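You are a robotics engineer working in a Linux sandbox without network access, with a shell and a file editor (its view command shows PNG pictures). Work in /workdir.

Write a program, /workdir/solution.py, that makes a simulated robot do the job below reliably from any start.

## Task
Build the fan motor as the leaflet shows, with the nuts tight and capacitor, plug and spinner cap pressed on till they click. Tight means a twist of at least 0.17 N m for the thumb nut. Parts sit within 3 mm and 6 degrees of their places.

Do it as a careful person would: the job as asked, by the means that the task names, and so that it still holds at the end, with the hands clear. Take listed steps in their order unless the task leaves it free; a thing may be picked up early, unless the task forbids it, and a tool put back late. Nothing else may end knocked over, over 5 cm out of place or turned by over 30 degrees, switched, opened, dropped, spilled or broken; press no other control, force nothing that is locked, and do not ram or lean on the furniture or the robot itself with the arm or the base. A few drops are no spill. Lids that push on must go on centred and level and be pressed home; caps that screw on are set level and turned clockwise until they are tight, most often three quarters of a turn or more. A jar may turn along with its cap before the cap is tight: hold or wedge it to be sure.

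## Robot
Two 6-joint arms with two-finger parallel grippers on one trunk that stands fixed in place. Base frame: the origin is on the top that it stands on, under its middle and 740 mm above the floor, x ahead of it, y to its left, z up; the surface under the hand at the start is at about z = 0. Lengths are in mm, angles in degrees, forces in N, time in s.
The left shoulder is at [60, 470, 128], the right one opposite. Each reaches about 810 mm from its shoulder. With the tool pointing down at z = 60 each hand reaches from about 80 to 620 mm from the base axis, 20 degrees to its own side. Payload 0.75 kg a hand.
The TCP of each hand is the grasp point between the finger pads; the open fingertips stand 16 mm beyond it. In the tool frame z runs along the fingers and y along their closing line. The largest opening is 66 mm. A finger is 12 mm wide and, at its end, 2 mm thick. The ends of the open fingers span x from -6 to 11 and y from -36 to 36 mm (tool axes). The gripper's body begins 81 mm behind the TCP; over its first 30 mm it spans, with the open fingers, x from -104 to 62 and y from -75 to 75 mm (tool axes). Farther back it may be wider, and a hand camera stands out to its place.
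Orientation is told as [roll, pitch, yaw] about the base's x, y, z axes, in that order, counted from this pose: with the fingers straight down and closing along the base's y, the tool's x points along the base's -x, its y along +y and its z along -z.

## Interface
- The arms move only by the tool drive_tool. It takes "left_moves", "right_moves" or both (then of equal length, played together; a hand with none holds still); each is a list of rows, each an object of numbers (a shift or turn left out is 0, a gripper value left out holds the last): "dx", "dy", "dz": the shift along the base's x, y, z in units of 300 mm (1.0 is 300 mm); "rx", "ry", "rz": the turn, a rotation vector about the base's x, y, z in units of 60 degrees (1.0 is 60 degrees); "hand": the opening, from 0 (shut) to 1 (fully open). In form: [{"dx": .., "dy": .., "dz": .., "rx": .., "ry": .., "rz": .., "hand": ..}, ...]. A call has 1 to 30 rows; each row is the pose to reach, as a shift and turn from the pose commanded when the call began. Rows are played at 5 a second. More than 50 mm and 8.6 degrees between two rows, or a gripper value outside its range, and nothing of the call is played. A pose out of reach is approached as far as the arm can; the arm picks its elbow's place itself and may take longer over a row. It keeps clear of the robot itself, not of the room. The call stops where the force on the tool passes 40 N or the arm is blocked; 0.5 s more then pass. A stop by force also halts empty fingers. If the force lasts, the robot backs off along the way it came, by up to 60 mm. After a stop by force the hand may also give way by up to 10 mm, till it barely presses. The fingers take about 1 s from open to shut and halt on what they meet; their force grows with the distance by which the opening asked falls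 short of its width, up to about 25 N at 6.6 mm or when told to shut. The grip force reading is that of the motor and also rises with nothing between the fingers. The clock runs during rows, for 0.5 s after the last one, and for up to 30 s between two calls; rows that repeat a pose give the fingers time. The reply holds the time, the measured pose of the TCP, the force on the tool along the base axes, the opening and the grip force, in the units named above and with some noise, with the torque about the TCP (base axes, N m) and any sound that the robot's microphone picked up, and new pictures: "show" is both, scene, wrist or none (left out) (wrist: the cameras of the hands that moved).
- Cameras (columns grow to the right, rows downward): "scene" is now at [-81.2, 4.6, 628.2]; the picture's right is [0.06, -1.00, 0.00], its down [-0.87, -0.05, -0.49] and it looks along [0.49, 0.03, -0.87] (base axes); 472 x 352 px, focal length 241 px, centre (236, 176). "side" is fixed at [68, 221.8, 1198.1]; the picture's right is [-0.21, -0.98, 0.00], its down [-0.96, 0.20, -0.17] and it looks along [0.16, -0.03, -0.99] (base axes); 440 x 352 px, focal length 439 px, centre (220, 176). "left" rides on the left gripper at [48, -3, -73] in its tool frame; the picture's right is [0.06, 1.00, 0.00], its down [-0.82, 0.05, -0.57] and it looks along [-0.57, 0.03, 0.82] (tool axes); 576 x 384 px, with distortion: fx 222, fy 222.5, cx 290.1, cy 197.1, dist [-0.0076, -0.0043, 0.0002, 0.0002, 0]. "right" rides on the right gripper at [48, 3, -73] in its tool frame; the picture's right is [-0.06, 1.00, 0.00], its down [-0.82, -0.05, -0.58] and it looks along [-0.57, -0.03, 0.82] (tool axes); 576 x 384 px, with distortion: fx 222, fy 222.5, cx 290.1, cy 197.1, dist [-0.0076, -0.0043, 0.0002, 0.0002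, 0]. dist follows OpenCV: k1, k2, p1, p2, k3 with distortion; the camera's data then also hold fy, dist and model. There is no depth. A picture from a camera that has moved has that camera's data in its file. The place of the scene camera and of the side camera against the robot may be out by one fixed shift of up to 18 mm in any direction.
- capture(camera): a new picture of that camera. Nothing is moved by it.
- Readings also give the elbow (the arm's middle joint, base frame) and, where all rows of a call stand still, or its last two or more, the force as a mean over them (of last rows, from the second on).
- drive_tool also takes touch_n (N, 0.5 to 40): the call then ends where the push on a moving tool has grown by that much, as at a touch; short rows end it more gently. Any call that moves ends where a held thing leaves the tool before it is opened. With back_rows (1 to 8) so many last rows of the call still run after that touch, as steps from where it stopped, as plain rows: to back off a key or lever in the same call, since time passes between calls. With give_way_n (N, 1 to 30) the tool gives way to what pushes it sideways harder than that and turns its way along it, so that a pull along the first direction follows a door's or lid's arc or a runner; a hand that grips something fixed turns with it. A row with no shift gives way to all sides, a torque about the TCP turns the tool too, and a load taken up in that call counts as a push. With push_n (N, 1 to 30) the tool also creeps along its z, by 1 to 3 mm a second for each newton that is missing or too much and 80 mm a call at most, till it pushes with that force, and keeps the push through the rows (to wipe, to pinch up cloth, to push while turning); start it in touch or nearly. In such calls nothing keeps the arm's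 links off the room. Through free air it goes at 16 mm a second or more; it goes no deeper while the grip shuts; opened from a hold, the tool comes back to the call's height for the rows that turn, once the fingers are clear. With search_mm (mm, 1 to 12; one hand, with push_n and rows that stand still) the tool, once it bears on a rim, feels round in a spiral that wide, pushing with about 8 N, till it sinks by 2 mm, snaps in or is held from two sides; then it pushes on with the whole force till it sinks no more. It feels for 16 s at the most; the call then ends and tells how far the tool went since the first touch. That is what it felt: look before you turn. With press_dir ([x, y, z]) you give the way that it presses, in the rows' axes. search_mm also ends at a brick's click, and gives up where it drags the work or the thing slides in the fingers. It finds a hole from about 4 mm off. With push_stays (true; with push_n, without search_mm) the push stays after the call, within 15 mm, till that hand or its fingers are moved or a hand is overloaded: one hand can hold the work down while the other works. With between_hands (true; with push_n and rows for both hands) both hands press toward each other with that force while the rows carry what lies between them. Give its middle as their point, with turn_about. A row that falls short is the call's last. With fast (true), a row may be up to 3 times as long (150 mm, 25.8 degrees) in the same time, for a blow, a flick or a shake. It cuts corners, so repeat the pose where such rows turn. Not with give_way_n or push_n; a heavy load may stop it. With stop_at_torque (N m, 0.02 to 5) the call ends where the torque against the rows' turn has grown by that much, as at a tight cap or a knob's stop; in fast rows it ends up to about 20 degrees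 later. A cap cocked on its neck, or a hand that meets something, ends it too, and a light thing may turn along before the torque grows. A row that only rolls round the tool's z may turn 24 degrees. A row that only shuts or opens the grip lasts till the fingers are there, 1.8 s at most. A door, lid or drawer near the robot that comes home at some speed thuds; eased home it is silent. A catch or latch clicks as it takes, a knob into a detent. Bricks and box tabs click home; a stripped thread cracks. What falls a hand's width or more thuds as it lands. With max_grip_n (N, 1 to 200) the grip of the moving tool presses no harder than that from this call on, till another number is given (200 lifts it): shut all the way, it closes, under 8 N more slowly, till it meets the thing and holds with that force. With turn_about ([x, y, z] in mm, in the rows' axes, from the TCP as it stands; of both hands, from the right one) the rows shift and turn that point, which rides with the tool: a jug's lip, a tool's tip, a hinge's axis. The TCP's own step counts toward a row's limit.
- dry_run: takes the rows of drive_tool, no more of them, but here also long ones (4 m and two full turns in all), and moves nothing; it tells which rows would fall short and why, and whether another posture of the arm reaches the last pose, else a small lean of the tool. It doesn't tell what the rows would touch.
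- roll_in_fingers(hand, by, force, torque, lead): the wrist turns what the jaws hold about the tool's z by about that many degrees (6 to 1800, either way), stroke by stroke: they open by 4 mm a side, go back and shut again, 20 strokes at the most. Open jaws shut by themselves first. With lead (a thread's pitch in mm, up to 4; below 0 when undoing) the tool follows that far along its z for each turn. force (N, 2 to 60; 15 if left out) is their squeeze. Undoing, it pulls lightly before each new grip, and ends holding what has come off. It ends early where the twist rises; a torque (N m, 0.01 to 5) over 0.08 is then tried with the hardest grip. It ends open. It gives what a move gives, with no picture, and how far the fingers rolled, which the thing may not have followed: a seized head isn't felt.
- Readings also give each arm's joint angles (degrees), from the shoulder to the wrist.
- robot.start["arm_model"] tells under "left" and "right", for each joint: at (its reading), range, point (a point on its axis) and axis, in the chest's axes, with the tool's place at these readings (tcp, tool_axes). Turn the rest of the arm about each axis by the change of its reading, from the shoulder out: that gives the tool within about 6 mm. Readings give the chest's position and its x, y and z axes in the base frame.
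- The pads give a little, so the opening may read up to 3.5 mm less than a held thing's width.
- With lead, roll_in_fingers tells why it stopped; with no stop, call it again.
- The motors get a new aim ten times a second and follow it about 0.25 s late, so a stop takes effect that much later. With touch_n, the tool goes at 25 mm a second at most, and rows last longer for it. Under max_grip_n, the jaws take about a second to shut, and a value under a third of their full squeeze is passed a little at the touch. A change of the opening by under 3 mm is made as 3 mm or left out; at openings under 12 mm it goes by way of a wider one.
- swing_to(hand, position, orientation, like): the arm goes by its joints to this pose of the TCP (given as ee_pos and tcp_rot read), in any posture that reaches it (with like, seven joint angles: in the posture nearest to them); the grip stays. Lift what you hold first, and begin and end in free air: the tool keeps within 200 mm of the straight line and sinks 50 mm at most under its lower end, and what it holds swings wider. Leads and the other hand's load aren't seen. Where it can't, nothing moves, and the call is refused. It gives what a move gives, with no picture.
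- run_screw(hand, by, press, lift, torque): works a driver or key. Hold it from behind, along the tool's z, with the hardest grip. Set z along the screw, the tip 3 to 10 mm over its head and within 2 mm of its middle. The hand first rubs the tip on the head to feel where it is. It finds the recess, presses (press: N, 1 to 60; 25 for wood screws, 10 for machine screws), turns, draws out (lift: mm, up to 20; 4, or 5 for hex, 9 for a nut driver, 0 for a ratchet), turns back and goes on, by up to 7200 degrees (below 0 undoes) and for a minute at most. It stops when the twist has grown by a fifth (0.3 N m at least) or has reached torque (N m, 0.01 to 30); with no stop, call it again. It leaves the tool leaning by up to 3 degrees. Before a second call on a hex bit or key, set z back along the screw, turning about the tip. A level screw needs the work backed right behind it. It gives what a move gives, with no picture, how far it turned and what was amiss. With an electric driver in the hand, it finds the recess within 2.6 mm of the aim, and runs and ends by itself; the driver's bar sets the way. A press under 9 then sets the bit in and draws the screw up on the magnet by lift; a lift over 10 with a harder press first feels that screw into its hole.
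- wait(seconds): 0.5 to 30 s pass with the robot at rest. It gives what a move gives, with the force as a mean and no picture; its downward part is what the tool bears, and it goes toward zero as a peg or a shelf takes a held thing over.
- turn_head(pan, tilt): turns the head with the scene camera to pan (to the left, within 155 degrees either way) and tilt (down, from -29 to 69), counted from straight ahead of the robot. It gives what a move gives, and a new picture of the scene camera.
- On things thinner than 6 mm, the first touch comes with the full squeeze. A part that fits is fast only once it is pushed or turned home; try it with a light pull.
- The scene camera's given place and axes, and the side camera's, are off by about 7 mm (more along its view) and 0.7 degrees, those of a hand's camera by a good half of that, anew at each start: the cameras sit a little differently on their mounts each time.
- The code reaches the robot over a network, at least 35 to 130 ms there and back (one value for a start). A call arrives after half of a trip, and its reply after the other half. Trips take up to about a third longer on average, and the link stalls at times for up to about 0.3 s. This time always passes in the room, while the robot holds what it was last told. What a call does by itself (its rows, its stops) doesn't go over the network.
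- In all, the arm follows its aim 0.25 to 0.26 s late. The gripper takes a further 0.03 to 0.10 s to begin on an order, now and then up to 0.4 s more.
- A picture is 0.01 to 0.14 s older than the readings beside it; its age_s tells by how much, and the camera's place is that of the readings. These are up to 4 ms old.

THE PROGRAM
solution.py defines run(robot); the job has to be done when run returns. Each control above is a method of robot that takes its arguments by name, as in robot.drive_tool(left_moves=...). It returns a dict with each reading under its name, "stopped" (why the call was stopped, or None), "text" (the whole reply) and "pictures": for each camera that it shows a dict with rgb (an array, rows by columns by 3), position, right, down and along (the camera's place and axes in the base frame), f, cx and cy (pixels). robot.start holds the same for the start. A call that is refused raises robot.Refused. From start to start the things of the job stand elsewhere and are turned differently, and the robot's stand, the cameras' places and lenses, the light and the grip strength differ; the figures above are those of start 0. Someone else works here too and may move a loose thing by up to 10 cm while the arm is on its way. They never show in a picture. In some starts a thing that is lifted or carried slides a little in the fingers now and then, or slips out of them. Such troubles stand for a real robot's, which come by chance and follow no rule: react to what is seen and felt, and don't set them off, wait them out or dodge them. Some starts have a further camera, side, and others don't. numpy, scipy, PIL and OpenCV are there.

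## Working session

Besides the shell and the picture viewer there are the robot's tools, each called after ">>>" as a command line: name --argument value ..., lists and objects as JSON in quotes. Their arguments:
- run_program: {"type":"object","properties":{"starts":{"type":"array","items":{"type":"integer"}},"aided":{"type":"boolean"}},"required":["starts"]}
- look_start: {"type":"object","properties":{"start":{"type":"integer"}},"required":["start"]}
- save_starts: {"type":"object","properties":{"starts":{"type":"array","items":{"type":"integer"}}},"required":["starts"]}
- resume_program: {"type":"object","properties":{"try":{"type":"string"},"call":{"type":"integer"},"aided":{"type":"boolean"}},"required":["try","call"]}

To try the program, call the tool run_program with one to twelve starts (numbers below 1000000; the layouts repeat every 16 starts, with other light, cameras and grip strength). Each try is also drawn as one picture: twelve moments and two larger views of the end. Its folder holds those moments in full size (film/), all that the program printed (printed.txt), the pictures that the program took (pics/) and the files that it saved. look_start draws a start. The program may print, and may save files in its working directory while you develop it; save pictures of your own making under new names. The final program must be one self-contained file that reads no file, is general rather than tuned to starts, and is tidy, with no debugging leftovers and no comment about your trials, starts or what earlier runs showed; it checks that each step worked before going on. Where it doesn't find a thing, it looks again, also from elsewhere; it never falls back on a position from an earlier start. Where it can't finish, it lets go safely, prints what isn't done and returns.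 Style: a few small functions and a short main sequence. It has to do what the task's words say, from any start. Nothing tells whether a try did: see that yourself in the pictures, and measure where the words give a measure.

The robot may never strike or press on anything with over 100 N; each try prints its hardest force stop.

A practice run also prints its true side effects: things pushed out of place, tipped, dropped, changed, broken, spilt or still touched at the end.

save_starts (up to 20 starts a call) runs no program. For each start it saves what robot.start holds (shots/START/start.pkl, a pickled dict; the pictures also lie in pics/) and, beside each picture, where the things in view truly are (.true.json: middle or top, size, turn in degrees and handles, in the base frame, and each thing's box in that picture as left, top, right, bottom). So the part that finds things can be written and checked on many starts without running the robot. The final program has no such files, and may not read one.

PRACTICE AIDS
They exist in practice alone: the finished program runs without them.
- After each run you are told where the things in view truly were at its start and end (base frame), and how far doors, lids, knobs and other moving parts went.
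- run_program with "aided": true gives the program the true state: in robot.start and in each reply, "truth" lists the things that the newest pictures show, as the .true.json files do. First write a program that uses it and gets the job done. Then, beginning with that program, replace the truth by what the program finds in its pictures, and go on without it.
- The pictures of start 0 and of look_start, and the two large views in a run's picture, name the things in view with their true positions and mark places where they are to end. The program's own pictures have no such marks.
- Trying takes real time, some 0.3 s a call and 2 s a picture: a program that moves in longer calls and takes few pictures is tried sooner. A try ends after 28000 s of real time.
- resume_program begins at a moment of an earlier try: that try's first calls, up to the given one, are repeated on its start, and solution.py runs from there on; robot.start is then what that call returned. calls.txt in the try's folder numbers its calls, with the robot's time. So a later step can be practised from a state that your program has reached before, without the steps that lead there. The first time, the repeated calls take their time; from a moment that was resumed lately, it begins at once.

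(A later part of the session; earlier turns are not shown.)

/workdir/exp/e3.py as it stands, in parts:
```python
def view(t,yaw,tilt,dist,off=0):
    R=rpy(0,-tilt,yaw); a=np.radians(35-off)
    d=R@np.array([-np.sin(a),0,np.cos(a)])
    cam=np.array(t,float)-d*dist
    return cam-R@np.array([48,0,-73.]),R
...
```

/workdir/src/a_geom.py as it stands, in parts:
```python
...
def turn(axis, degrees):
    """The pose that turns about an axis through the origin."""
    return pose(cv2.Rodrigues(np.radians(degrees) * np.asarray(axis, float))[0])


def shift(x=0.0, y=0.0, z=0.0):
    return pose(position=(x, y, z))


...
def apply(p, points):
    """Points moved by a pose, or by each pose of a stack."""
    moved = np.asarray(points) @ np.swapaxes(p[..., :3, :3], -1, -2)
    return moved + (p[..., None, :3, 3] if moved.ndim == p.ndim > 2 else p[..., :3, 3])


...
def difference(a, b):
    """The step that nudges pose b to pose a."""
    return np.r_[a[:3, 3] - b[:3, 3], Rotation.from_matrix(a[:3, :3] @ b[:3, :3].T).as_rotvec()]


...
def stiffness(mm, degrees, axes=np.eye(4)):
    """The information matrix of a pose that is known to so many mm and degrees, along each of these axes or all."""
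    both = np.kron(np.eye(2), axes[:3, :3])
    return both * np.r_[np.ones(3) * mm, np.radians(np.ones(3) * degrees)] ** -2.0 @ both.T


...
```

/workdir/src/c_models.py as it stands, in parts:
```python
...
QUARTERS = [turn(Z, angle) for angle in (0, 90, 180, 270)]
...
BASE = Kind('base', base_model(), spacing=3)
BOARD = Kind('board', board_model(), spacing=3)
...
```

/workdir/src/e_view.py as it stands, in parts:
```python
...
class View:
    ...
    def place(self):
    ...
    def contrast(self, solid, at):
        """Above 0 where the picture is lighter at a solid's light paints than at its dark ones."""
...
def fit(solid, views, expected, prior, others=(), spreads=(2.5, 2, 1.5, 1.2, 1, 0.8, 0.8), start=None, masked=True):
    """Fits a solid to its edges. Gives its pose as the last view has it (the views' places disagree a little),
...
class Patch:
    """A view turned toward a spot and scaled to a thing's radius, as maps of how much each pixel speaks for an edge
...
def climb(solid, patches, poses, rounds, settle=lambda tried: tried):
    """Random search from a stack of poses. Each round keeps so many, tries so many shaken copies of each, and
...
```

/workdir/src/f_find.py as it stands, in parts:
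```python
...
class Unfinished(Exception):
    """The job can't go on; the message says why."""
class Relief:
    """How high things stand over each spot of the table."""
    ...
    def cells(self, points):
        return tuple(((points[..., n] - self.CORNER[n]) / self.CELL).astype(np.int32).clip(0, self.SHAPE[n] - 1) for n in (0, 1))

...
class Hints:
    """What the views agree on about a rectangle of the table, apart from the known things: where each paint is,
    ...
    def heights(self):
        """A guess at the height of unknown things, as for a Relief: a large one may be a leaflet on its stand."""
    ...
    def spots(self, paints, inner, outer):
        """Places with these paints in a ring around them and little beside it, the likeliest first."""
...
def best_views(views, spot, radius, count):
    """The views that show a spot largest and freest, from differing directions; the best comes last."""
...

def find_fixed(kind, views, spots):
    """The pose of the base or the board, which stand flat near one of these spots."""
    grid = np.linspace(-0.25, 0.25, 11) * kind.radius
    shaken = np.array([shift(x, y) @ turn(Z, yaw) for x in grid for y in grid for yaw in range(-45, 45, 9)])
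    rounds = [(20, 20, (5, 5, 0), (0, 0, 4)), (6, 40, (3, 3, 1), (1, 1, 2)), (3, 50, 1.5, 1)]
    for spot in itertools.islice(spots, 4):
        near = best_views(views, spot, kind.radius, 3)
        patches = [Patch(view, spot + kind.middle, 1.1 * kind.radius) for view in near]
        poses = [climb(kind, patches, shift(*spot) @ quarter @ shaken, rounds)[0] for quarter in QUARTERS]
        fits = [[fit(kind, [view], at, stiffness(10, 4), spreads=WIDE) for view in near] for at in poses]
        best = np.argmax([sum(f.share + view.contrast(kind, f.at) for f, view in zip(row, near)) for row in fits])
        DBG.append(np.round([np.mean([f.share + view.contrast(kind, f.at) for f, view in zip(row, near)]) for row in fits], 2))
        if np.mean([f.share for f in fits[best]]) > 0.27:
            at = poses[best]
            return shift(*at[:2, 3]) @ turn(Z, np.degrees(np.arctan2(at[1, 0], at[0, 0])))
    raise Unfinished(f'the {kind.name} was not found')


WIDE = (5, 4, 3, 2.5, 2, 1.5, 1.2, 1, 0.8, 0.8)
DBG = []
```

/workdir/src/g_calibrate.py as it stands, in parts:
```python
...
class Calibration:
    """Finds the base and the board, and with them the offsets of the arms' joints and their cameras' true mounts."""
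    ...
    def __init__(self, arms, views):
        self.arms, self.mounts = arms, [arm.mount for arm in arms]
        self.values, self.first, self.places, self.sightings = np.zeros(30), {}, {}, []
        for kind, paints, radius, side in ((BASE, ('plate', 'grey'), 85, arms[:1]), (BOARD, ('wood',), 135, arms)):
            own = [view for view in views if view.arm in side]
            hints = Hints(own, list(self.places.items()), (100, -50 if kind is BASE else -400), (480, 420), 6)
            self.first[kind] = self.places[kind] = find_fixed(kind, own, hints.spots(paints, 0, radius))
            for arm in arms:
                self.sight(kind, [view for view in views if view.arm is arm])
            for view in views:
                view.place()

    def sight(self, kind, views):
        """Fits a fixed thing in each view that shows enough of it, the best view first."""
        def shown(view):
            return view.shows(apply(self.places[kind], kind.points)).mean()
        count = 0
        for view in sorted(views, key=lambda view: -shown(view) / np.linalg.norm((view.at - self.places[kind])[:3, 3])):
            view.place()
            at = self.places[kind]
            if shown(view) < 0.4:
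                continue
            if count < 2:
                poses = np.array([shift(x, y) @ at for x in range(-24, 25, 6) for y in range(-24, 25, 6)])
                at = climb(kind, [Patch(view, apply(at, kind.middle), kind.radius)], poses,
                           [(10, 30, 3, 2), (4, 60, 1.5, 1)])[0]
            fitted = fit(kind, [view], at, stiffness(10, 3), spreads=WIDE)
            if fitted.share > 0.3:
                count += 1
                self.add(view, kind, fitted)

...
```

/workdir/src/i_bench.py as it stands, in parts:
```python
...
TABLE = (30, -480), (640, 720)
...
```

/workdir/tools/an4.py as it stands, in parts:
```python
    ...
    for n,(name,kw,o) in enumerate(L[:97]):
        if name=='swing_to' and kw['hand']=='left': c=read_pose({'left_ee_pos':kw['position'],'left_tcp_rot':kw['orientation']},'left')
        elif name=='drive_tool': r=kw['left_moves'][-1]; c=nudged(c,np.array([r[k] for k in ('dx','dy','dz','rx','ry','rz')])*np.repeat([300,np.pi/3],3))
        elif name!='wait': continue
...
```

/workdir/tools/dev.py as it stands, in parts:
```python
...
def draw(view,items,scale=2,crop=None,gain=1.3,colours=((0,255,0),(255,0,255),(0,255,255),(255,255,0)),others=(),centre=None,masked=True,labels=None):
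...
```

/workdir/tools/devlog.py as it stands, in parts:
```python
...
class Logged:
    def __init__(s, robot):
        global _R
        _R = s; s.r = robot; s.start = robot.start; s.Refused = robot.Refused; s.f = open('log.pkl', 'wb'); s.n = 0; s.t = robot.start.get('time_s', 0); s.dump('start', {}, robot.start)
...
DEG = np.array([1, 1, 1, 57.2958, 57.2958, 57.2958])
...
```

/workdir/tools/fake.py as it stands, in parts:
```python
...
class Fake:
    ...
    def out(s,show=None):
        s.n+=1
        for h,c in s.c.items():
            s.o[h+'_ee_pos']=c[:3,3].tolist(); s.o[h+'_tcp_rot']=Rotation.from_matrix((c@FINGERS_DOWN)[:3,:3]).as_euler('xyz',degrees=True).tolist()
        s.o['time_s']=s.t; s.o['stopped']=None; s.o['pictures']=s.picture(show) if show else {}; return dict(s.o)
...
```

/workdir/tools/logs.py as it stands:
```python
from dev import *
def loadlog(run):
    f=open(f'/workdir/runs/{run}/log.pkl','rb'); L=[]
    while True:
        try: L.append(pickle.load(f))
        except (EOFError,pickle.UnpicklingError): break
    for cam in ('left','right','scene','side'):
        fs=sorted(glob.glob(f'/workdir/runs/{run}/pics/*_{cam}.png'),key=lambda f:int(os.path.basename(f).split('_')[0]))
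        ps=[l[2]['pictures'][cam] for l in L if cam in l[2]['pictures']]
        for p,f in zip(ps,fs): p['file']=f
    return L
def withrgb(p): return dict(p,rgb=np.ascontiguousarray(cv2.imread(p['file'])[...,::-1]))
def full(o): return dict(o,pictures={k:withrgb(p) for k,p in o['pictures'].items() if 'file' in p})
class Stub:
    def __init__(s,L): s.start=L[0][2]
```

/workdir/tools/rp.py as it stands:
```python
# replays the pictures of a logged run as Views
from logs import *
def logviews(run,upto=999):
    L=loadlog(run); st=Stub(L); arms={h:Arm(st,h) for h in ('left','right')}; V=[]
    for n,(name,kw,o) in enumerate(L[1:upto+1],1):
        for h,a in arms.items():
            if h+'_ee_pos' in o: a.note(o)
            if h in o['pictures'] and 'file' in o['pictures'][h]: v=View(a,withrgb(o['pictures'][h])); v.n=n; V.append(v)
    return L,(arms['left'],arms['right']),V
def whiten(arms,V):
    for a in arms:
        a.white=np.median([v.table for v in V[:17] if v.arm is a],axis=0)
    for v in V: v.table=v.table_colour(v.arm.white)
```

View /workdir/view/a.png

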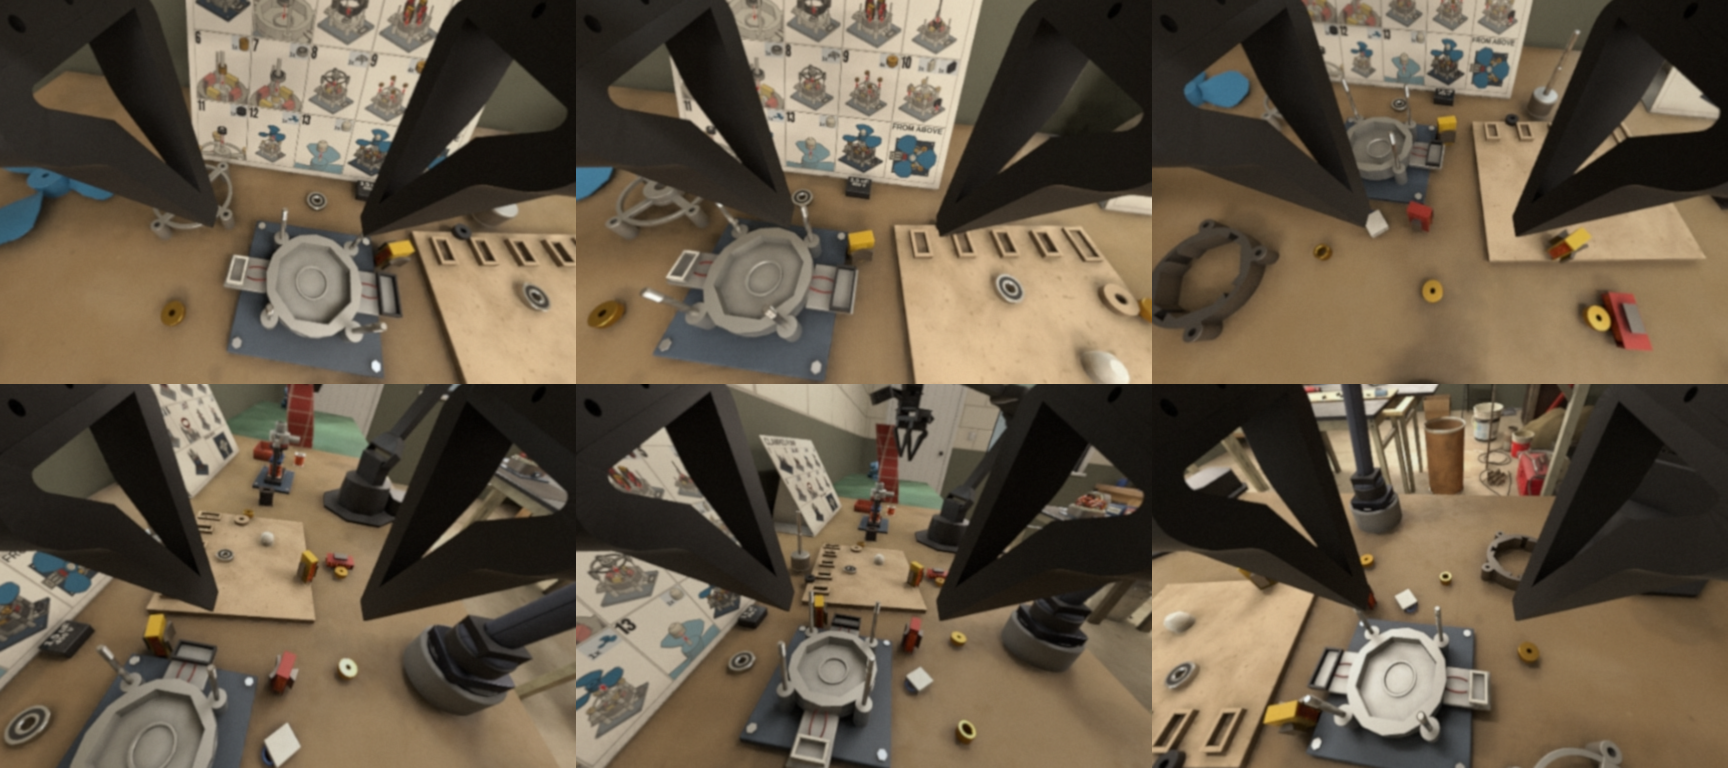

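```bash
cd /workdir; cat > tools/t6.py <<'E'
from rp import *
L,arms,V=logviews('007_start12'); whiten(arms,V)
own=[v for v in V if v.arm is arms[0]]; spot=np.array([334.,148,0]); kind=BASE
grid = np.linspace(-0.25, 0.25, 11) * kind.radius
shaken = np.array([shift(x, y) @ turn(Z, yaw) for x in grid for y in grid for yaw in range(-45, 45, 9)])
rounds = [(20, 20, (5, 5, 0), (0, 0, 4)), (6, 40, (3, 3, 1), (1, 1, 2)), (3, 50, 1.5, 1)]
ims=[]
for v in best_views(own, spot, kind.radius, 3):
    p=Patch(v, spot + kind.middle, 1.1 * kind.radius)
    for q in QUARTERS:
        at=climb(kind,[p],shift(*spot)@q@shaken,rounds)[0]; f=fit(kind,[v],at,stiffness(10,4),spreads=WIDE)
        print(v.n,difference(f.at,np.eye(4))*DEG,'%.2f %.2f'%(f.share,v.contrast(kind,f.at)))
E
python3 tools/t6.py
```

```text
15 [324.86 147.87 -16.02   4.79  -3.72  -4.68] 0.48 0.17
15 [320.68 152.59  -9.27   2.97  -6.09  86.91] 0.22 0.02
15 [324.3  151.86 -11.38  -2.36   1.5  173.06] 0.24 -0.03
15 [323.83 149.7  -14.02   6.6    2.23 -94.68] 0.30 0.00
11 [345.55 136.22   6.35   3.32  -4.42  -3.29] 0.45 0.09
11 [345.1  136.4    5.75  -0.24  -5.29  86.26] 0.26 0.04
11 [345.53 136.18   6.24  -6.73  -4.95 176.53] 0.35 0.02
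11 [345.43 136.55   6.32   6.32  -0.49 -93.36] 0.30 -0.01
10 [338.15 143.07  -4.75   3.92  -3.49  -4.19] 0.50 0.16
10 [335.74 142.38  -3.7    3.16   0.16  83.44] 0.25 0.04
10 [338.35 142.9   -5.28  -5.91  -5.82 175.71] 0.41 -0.03
10 [336.98 142.32  -4.64   2.06   1.25 -98.65] 0.27 0.00
```

```bash
cd /workdir; python3 - <<'E'
import re
p='src/f_find.py'; s=open(p).read()
a=s.index('def find_fixed'); b=s.index('WIDE = ')
s=s[:a]+'''def find_in(view, kind, poses):
    """The fit of a large thing in a view whose own place is only roughly known, near one of these poses."""
    patch = Patch(view, apply(poses[len(poses) // 2], kind.middle), 1.1 * kind.radius)
    at = climb(kind, [patch], poses, [(20, 20, 5, (2.5, 2.5, 4)), (6, 40, 3, 2), (3, 50, 1.5, 1)])[0]
    return fit(kind, [view], at, stiffness(10, 4), spreads=WIDE)


def find_fixed(kind, views, spots):
    """The pose of the base or the board, which stand flat near one of these spots."""
    grid = np.linspace(-0.25, 0.25, 11) * kind.radius
    shaken = np.array([shift(x, y) @ turn(Z, yaw) for x in grid for y in grid for yaw in range(-45, 46, 9)])
    for spot in itertools.islice(spots, 4):
        near = best_views(views, spot, kind.radius, 3)
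        fits = [[find_in(view, kind, shift(*spot) @ quarter @ shaken) for view in near] for quarter in QUARTERS]
        best = max(fits, key=lambda row: sum(f.share + view.contrast(kind, f.at) for f, view in zip(row, near)))
        DBG.append(np.round([np.mean([f.share + view.contrast(kind, f.at) for f, view in zip(row, near)]) for row in fits], 2))
        if near and np.mean([f.share for f in best]) > 0.27:
            at = np.median([f.at for f in best], axis=0)
            return shift(*at[:2, 3]) @ turn(Z, np.degrees(np.arctan2(at[1, 0], at[0, 0])))
    raise Unfinished(f'the {kind.name} was not found')


'''+s[b:]
open(p,'w').write(s)
p='src/g_calibrate.py'; s=open(p).read()
a=s.index('            if count < 2:'); b=s.index('            if fitted.share > 0.3:')
s=s[:a]+'''            if count < 2:
                fitted = find_in(view, kind, np.array([shift(x, y) @ at for x in range(-30, 31, 6) for y in range(-30, 31, 6)]))
            else:
                fitted = fit(kind, [view], at, stiffness(10, 3), spreads=WIDE)
'''+s[b:]
open(p,'w').write(s)
E
cat > tools/t7.py <<'E'
from rp import *
for run in sys.argv[1:]:
    L,arms,V=logviews(run,40); V=V[:17]; whiten(arms,V); t=time.time(); DBG.clear()
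    c=Calibration(arms,V)
    print(run,'%.0fs'%(time.time()-t),[difference(p,np.eye(4))[[0,1,5]]*[1,1,57.3] for p in c.places.values()],[sum(s[0] is a for s in c.sightings) for a in arms],arms[0].offsets,arms[1].offsets,DBG)
E
python3 tools/t7.py 007_start12 007_start10 007_start11 007_start0 007_start5 007_start15 007_start14; grep -n STOP runs/007_start10/dev.txt
```

```text
007_start12 5s [array([317.62, 124.81,  -0.28]), array([ 311.15, -165.8 ,    7.77])] [14, 8] [-1.57 -0.24 -0.    5.53 -0.35  2.19] [ 0.89 -0.    0.28 -3.35  0.88 -0.01] [array([0.61, 0.3 , 0.28, 0.25]), array([0.44, 0.19, 0.4 , 0.23])]
007_start10 4s [array([321.08, 125.81,  -0.86]), array([ 270.92, -123.15,  176.12])] [9, 4] [ 1.15  0.23 -0.45 -0.96 -1.9   1.41] [-0.42  0.72  0.31 -1.6   1.61  1.84] [array([0.54, 0.25, 0.35, 0.24]), array([0.43, 0.18, 0.46, 0.21])]
007_start11 5s [array([371.52, 182.13,   0.28]), array([372.37, -84.29,   0.21])] [12, 9] [ 0.25  0.07 -0.29 -1.52 -0.33  0.14] [ 0.57  0.24  0.13 -0.82 -2.46  0.15] [array([0.53, 0.21, 0.34, 0.22]), array([0.48, 0.28, 0.15, 0.27])]
007_start0 5s [array([320.26, 128.44,  -0.13]), array([ 319.64, -137.84,   -0.18])] [13, 9] [-0.38 -0.07 -0.18  1.33 -0.38  0.  ] [-0.29 -0.11  0.5   0.39 -0.36 -1.9 ] [array([0.67, 0.33, 0.34, 0.26]), array([0.47, 0.27, 0.34, 0.2 ])]
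007_start5 4s [array([319.55, 229.06,   0.07]), array([319.21, -38.47,   0.11])] [12, 6] [-0.82 -0.12  0.11  1.95 -0.4  -2.63] [ 1.29  0.55 -0.52 -3.07 -0.52  0.1 ] [array([0.54, 0.21, 0.34, 0.2 ]), array([0.38, 0.19, 0.16, 0.23])]
007_start15 4s [array([312.14, 233.13,   0.52]), array([314.55, -32.7 ,   0.56])] [10, 8] [ 0.15 -0.51  0.64 -1.71  1.37  1.84] [ 2.01  0.3  -0.8  -4.66 -0.16 -2.11] [array([0.6 , 0.33, 0.42, 0.22]), array([0.42, 0.2 , 0.29, 0.23])]
007_start14 4s [array([370.37,  77.71,  -0.19]), array([ 368.59, -187.87,   -0.43])] [11, 8] [-1.16 -0.34 -0.03  3.37 -0.58 -0.52] [-0.62 -0.48  0.39  0.73  0.05 -2.86] [array([0.64, 0.27, 0.37, 0.23]), array([0.39, 0.19, 0.17, 0.27])]
1:[5 19s]    STOP stopped in row 11 (right hand): the arm was blocked (hand on the other arm); the commanded pose is now the measured one
2:[6 22s]    STOP stopped in row 12 (right hand): the arm was blocked (hand on the other arm); the commanded pose is now the measured one
19:[35 137s]    STOP stopped in row 19 (left hand): the force on the tool passed its limit at 49 N (the readings are from after the stop); the commanded pose is now the measured one
```

```bash
cd /workdir; cat > tools/t8.py <<'E'
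from rp import *
L,arms,V=logviews('007_start10',36); whiten(arms,V)
for n in range(31,37): print(n,L[n][0],[ (h,L[n][2].get(h+'_ee_pos'),L[n][2].get(h+'_tcp_rot')) for h in ('left',)],len(L[n][1].get('left_moves',[])),L[n][2]['stopped'])
W=V[:17]; c=Calibration(arms,W); things=list(c.places.items())
h=Hints(W,things,*TABLE); H=h.heights(); r=Relief(things,H)
im=cv2.applyColorMap(np.uint8((r.heights*.75).clip(0,255)),cv2.COLORMAP_TURBO)
for n in range(25,37):
    p=np.array(L[n][2]['left_ee_pos']); i,j=r.cells(p); cv2.circle(im,(int(j),int(i)),3,(255,255,255),-1); cv2.putText(im,str(n),(int(j),int(i)),0,.4,(255,255,255))
cv2.imwrite('/workdir/view/a.png',np.hstack([im[::-1,::-1],cv2.resize(V[-1].image[::-1,::-1,::-1],(900,600))]))
E
python3 tools/t8.py
```

```text
31 drive_tool [('left', [438.5, 303.3, 83.1], [-1.3, 15.3, -180.0])] 6 None
32 drive_tool [('left', [392.4, 87.0, 110.7], [-0.7, 16.9, 149.8])] 20 None
33 drive_tool [('left', [392.1, 87.9, 79.2], [-1.3, 16.8, 149.7])] 4 None
34 drive_tool [('left', [390.8, 85.2, 129.8], [10.7, 11.6, -160.3])] 20 None
35 drive_tool [('left', [392.1, 105.8, 129.5], [13.6, -2.9, -85.2])] 20 stopped in row 19 (left hand): the force on the tool passed its limit at 49 N (the readings are from after the stop); the commanded pose is now the measured one
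36 capture [('left', None, None)] 0 NoneTraceback (most recent call last):
  File "/workdir/tools/t8.py", line 8, in <module>
    p=np.array(L[n][2]['left_ee_pos']); i,j=r.cells(p); cv2.circle(im,(int(j),int(i)),3,(255,255,255),-1); cv2.putText(im,str(n),(int(j),int(i)),0,.4,(255,255,255))
               ~~~~~~~^^^^^^^^^^^^^^^
KeyError: 'left_ee_pos'
```

View /workdir/view/a.png

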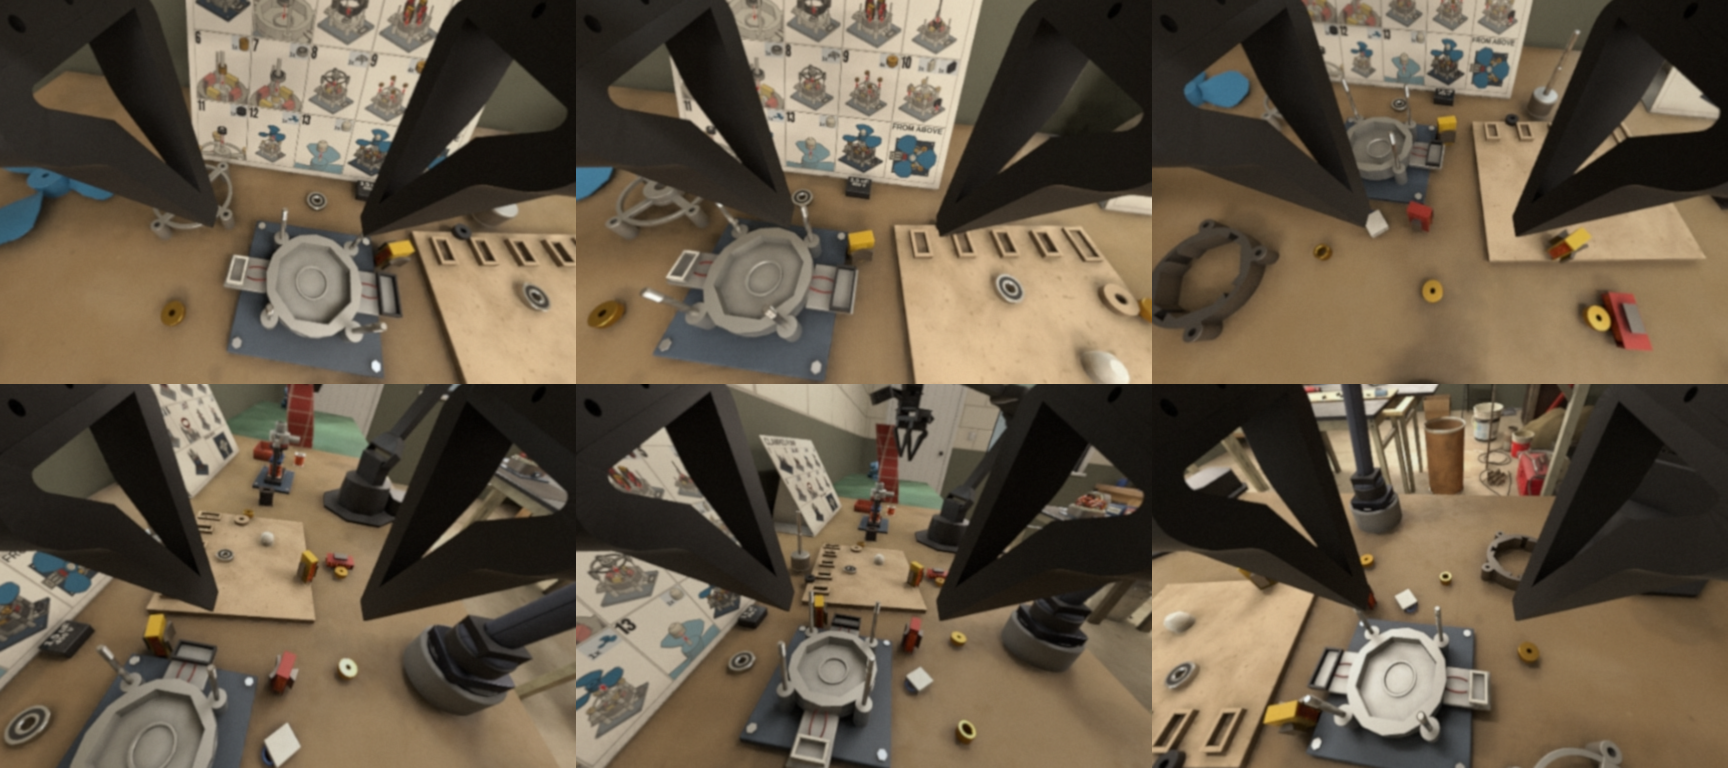

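```bash
cd /workdir; python3 - <<'E'
p='src/f_find.py'; s=open(p).read()
a=s.index('def find_fixed'); b=s.index('WIDE = ')
s=s[:a]+'''def find_fixed(kind, views, guesses, mm, degrees):
    """The pose of the base or the board, which stand flat. Each guess is a set of poses at one spot."""
    grid = np.linspace(-mm, mm, 11)
    shaken = np.array([shift(x, y) @ turn(Z, yaw) for x in grid for y in grid for yaw in np.linspace(-degrees, degrees, 11)])
    for poses in guesses:
        near = best_views(views, poses[0][:3, 3], kind.radius, 3)
        fits = [[find_in(view, kind, at @ shaken) for view in near] for at in poses]
        best = max(fits, key=lambda row: sum(f.share + view.contrast(kind, f.at) for f, view in zip(row, near)))
        DBG.append(np.round([np.mean([f.share + view.contrast(kind, f.at) for f, view in zip(row, near)]) for row in fits], 2))
        if near and np.mean([f.share for f in best]) > 0.27:
            at = np.median([f.at for f in best], axis=0)
            return shift(*at[:2, 3]) @ turn(Z, np.degrees(np.arctan2(at[1, 0], at[0, 0])))
    raise Unfinished(f'the {kind.name} was not found')


'''+s[b:]
open(p,'w').write(s)
p='src/g_calibrate.py'; s=open(p).read()
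a=s.index('        for kind, paints, radius, side in'); b=s.index('    def sight(')
s=s[:a]+'''        own = [view for view in views if view.arm is arms[0]]
        spots = itertools.islice(Hints(own, [], (100, -50), (480, 420), 6).spots(('plate', 'grey'), 0, 85), 4)
        self.settle(BASE, find_fixed(BASE, own, [shift(*spot) @ QUARTERS for spot in spots], 35, 45), views)
        beside = [[self.places[BASE] @ quarter @ shift(y=-2 * BOARD.corners[:, 1].max())] for quarter in QUARTERS]
        self.settle(BOARD, find_fixed(BOARD, views, beside, 20, 5), views)

    def settle(self, kind, at, views):
        self.first[kind] = self.places[kind] = at
        for arm in self.arms:
            self.sight(kind, [view for view in views if view.arm is arm])
        for view in views:
            view.place()

'''+s[b:]
open(p,'w').write(s)
E
python3 tools/t7.py 007_start12 007_start10 007_start11 007_start0 007_start5 007_start13 007_start14 007_start1 007_start9 | cut -c1-230
sed -i 's/range(25,37)/range(25,36)/' tools/t8.py; python3 tools/t8.py >/dev/null
```

```text
007_start12 4s [array([318.24, 125.1 ,  -0.23]), array([ 311.23, -165.19,    7.69])] [14, 8] [-1.59 -0.2  -0.07  5.46 -0.31  2.2 ] [ 0.76  0.06  0.33 -3.25  0.71 -0.23] [array([0.62, 0.28, 0.32, 0.25]), array([0.41])]
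007_start10 4s [array([319.87, 125.47,  -1.02]), array([ 305.33, -126.98,   -4.33])] [12, 10] [ 1.3   0.07 -0.45 -0.96 -1.79  1.42] [-0.31  0.38  0.2  -1.51  1.95  2.12] [array([0.55, 0.3 , 0.35, 0.24]), array([0.44])]
007_start11 4s [array([371.37, 181.92,   0.19]), array([372.52, -84.69,   0.23])] [11, 9] [ 0.29  0.15 -0.36 -1.53 -0.28  0.1 ] [ 0.59  0.15  0.27 -0.85 -2.49  0.25] [array([0.54, 0.21, 0.33, 0.25]), array([0.46])]
007_start0 4s [array([319.92, 128.57,  -0.13]), array([ 319.41, -137.46,   -0.13])] [14, 9] [-0.37 -0.16 -0.07  1.36 -0.43  0.  ] [-0.29 -0.1   0.47  0.43 -0.33 -1.93] [array([0.59, 0.3 , 0.33, 0.27]), array([0.46])]
007_start5 3s [array([319.93, 229.61,   0.22]), array([320.26, -37.28,   0.2 ])] [13, 6] [-0.93 -0.14  0.13  1.96 -0.42 -2.58] [ 1.24  0.84 -0.87 -2.99 -0.48 -0.07] [array([0.54, 0.28, 0.35, 0.19]), array([0.36])]
007_start13 4s [array([320.36, 130.06,   0.03]), array([ 319.88, -136.98,   -0.01])] [14, 10] [-0.08  0.15 -0.56 -0.19  0.2   4.02] [ 0.73  0.27 -0.2  -2.21 -0.53  1.51] [array([0.67, 0.33, 0.37, 0.28]), array([0.4])]
007_start14 4s [array([369.81,  77.38,  -0.26]), array([ 368.46, -187.8 ,   -0.46])] [10, 8] [-1.12 -0.34  0.07  3.42 -0.66 -0.57] [-0.61 -0.51  0.44  0.74  0.05 -2.83] [array([0.64, 0.29, 0.37, 0.25]), array([0.52])]
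007_start1 4s [array([322.52, 133.19,   0.38]), array([ 325.55, -133.5 ,    0.28])] [14, 8] [-0.12 -0.06  0.11 -1.12 -0.38 -1.48] [ 1.01 -0.2   0.35 -0.9  -3.2  -3.47] [array([0.61, 0.27, 0.35, 0.26]), array([0.48])]Traceback (most recent call last):
  File "/workdir/tools/t7.py", line 4, in <module>
    c=Calibration(arms,V)
  File "/workdir/src/g_calibrate.py", line 21, in __init__
    self.settle(BOARD, find_fixed(BOARD, views, beside, 20, 5), views)
                       ~~~~~~~~~~^^^^^^^^^^^^^^^^^^^^^^^^^^^^^
  File "/workdir/src/f_find.py", line 194, in find_fixed
    raise Unfinished(f'the {kind.name} was not found')
dev.Unfinished: the board was not found
```

View /workdir/view/a.png

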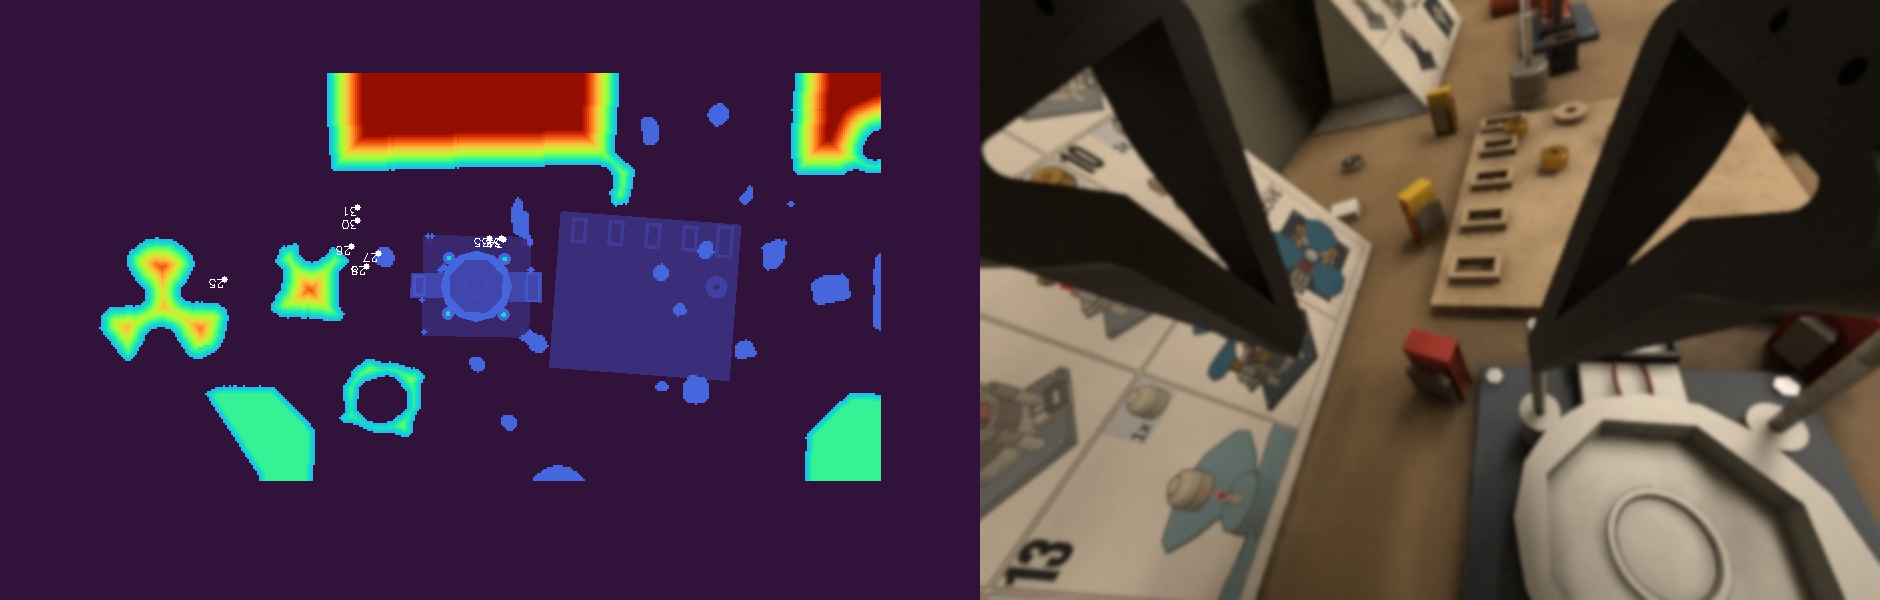

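```bash
cd /workdir; cat > tools/t9.py <<'E'
from rp import *
rows=[]
for run in ('007_start12','007_start10','007_start9'):
    L,arms,V=logviews(run,40); V=V[:17]; whiten(arms,V); DBG.clear()
    c=Calibration.__new__(Calibration)
    try: c.__init__(arms,V)
    except Unfinished as e: print(e,DBG)
    P=c.places.get(BOARD,c.places[BASE]@shift(y=-266))
    rows.append(np.hstack([draw(V[i],[(BOARD,P),(BASE,c.places[BASE])],1.1) for i in (0,3,6)]))
cv2.imwrite('/workdir/view/a.png',np.vstack(rows))
E
python3 tools/t9.py
```

```text
the board was not found [array([0.7 , 0.34, 0.38, 0.28]), array([0.17]), array([0.13]), array([0.11]), array([0.1])]
```

View /workdir/view/a.png

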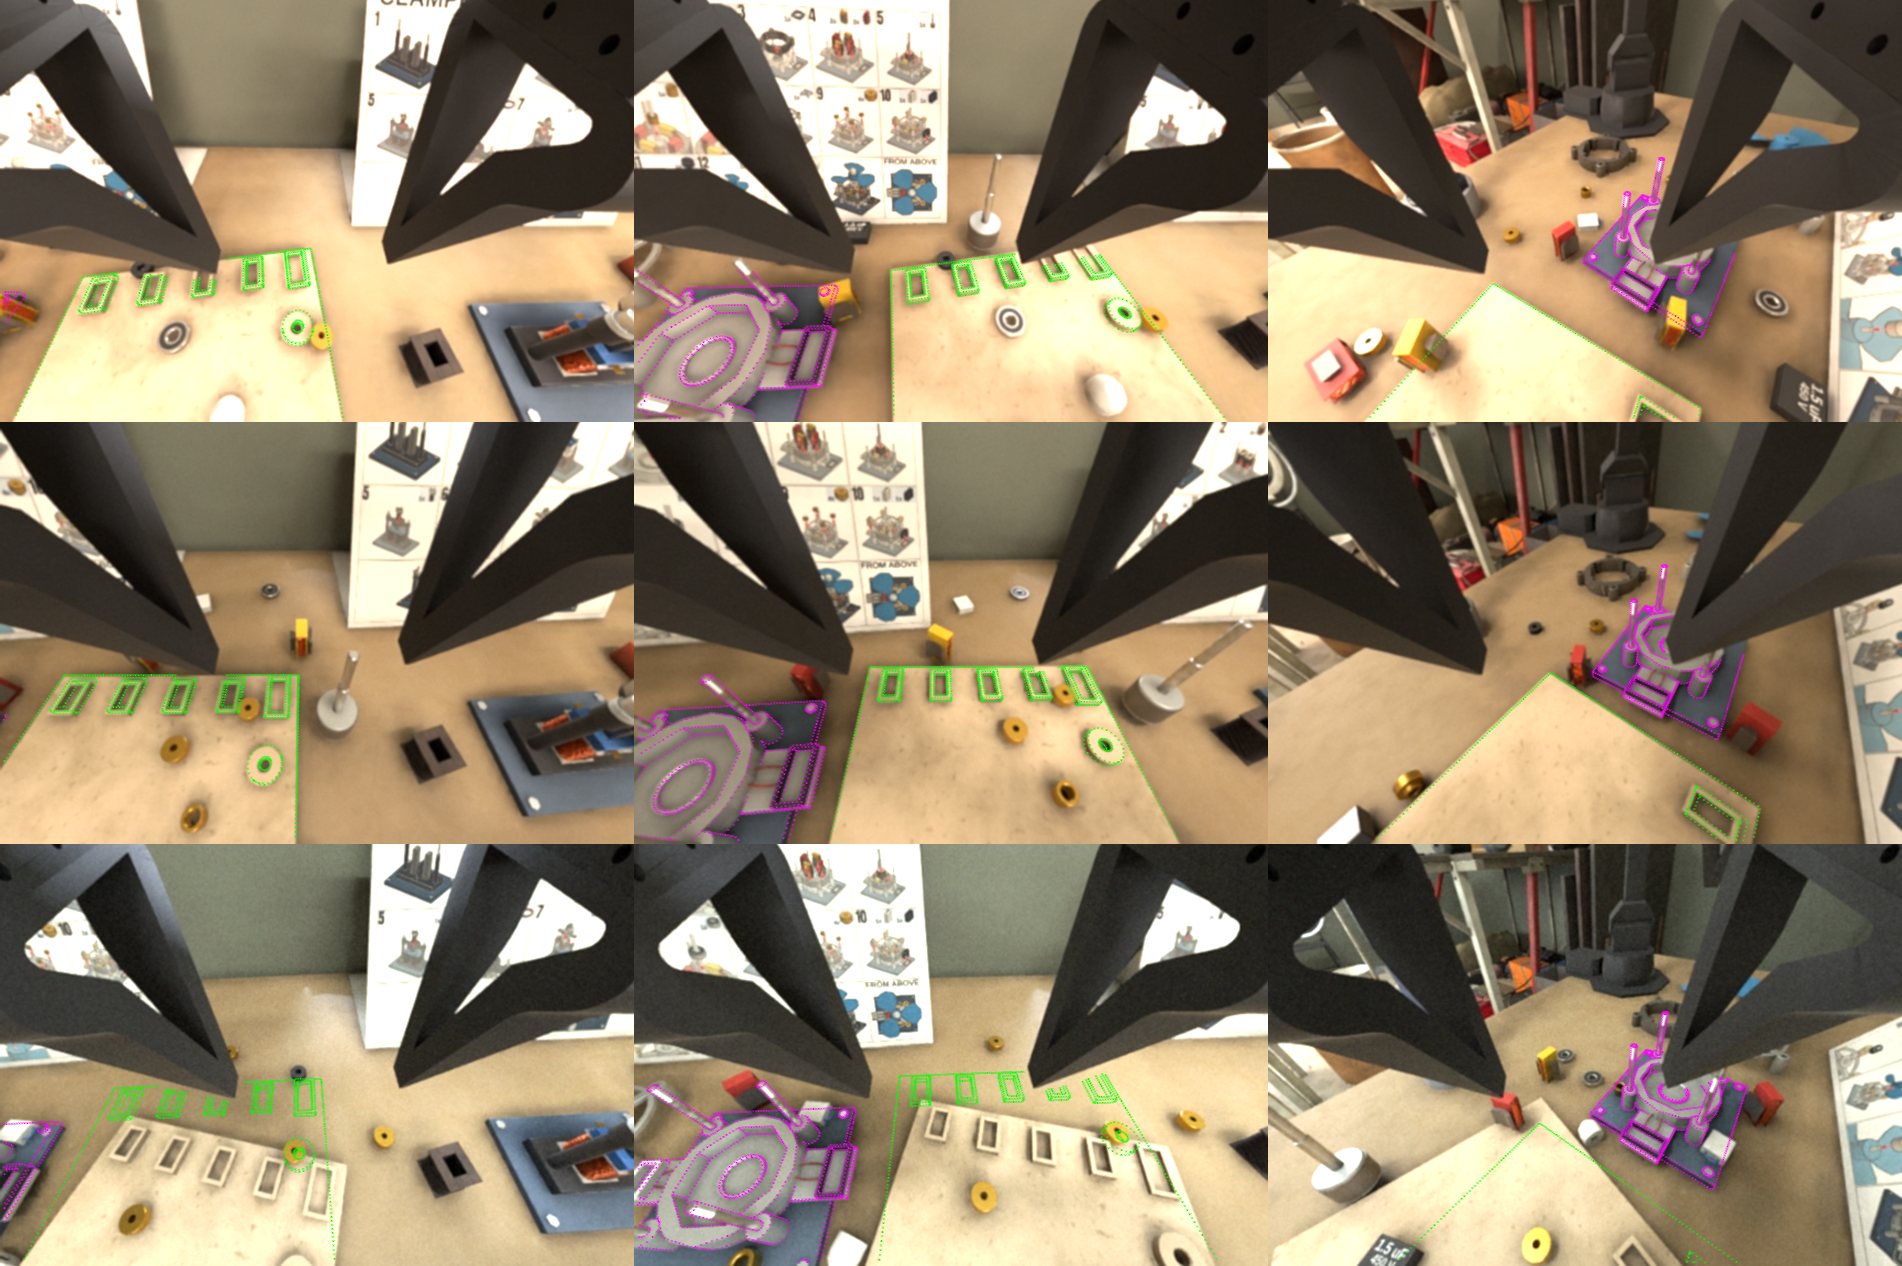

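```bash
cd /workdir; python3 - <<'E'
import cv2,numpy as np
r=[np.hstack([cv2.imread(f'shots/{s}/pics/000_scene.png')[60:260,100:420] for s in ss]) for ss in ((9,10,12,0),(4,6,8,13))]
cv2.imwrite('view/a.png',cv2.resize(np.vstack(r),None,fx=1.3,fy=1.3,interpolation=cv2.INTER_CUBIC))
p='src/f_find.py'; s=open(p).read()
s=s.replace("grid = np.linspace(-mm, mm, 11)","grid = np.linspace(-mm, mm, 13)")
open(p,'w').write(s)
p='src/g_calibrate.py'; s=open(p).read()
s=s.replace("""        beside = [[self.places[BASE] @ quarter @ shift(y=-2 * BOARD.corners[:, 1].max())] for quarter in QUARTERS]
        self.settle(BOARD, find_fixed(BOARD, views, beside, 20, 5), views)
""","""        spots = itertools.islice(Hints(views, list(self.places.items()), (100, -400), (480, 420), 6).spots(('wood',), 0, 135), 3)
        beside = self.places[BASE] @ shift(y=-2 * BOARD.corners[:, 1].max())
        self.settle(BOARD, find_fixed(BOARD, views, [[beside]] + [shift(*spot) @ QUARTERS for spot in spots], 60, 30), views)
""")
open(p,'w').write(s)
E
python3 tools/t7.py 007_start{9,10,12,11,0,1,2,5,7,13,14,15} | cut -c1-100,170-260
```

```text
007_start9 5s [array([318.21, 127.59,  -0.29]), array([ 249.16, -132.53,  -15.38])] [13, 8] [-0.34 -array([0.66, 0.29, 0.37, 0.29]), array([0.39])]
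007_start10 5s [array([320.61, 125.49,  -1.04]), array([ 306.38, -128.  ,   -4.27])] [13, 10] [ 1.23 [array([0.56, 0.28, 0.33, 0.19]), array([0.46])]
007_start12 4s [array([318.32, 125.21,  -0.26]), array([ 311.49, -164.37,    7.53])] [13, 8] [-1.6  [array([0.57, 0.29, 0.31, 0.27]), array([0.37])]
007_start11 5s [array([371.56, 181.96,   0.31]), array([372.89, -84.47,   0.42])] [12, 9] [ 0.29  0.ray([0.54, 0.21, 0.34, 0.24]), array([0.37])]
007_start0 4s [array([319.9 , 128.66,  -0.12]), array([ 319.48, -137.34,   -0.15])] [14, 9] [-0.39 -array([0.66, 0.31, 0.38, 0.25]), array([0.5])]
007_start1 4s [array([322.91, 133.41,   0.47]), array([ 325.21, -132.92,    0.35])] [14, 9] [-0.21 -array([0.61, 0.25, 0.33, 0.25]), array([0.44])]
007_start2 4s [array([267.24,  79.28,   0.37]), array([ 275.25, -192.28,    2.67])] [12, 8] [-1.54  array([0.56, 0.28, 0.35, 0.23]), array([0.48])]
007_start5 4s [array([319.29, 229.61,   0.16]), array([319.39, -37.  ,   0.04])] [12, 7] [-0.85 -0.2ay([0.55, 0.22, 0.38, 0.18]), array([0.34])]
007_start7 4s [array([315.36, 131.4 ,   0.39]), array([ 316.22, -134.67,    0.16])] [11, 9] [-0.84  array([0.65, 0.27, 0.38, 0.23]), array([0.42])]
007_start13 5s [array([319.99, 129.95,   0.01]), array([ 319.89, -136.78,    0.02])] [14, 10] [-0.03 [array([0.68, 0.33, 0.39, 0.25]), array([0.48])]
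007_start14 4s [array([370.21,  77.56,  -0.21]), array([ 368.44, -187.5 ,   -0.46])] [10, 8] [-1.09 [array([0.64, 0.25, 0.37, 0.29]), array([0.44])]
007_start15 4s [array([311.8 , 233.1 ,   0.38]), array([314.24, -32.38,   0.22])] [11, 6] [ 0.13 -0.ray([0.6 , 0.26, 0.43, 0.24]), array([0.39])]
```

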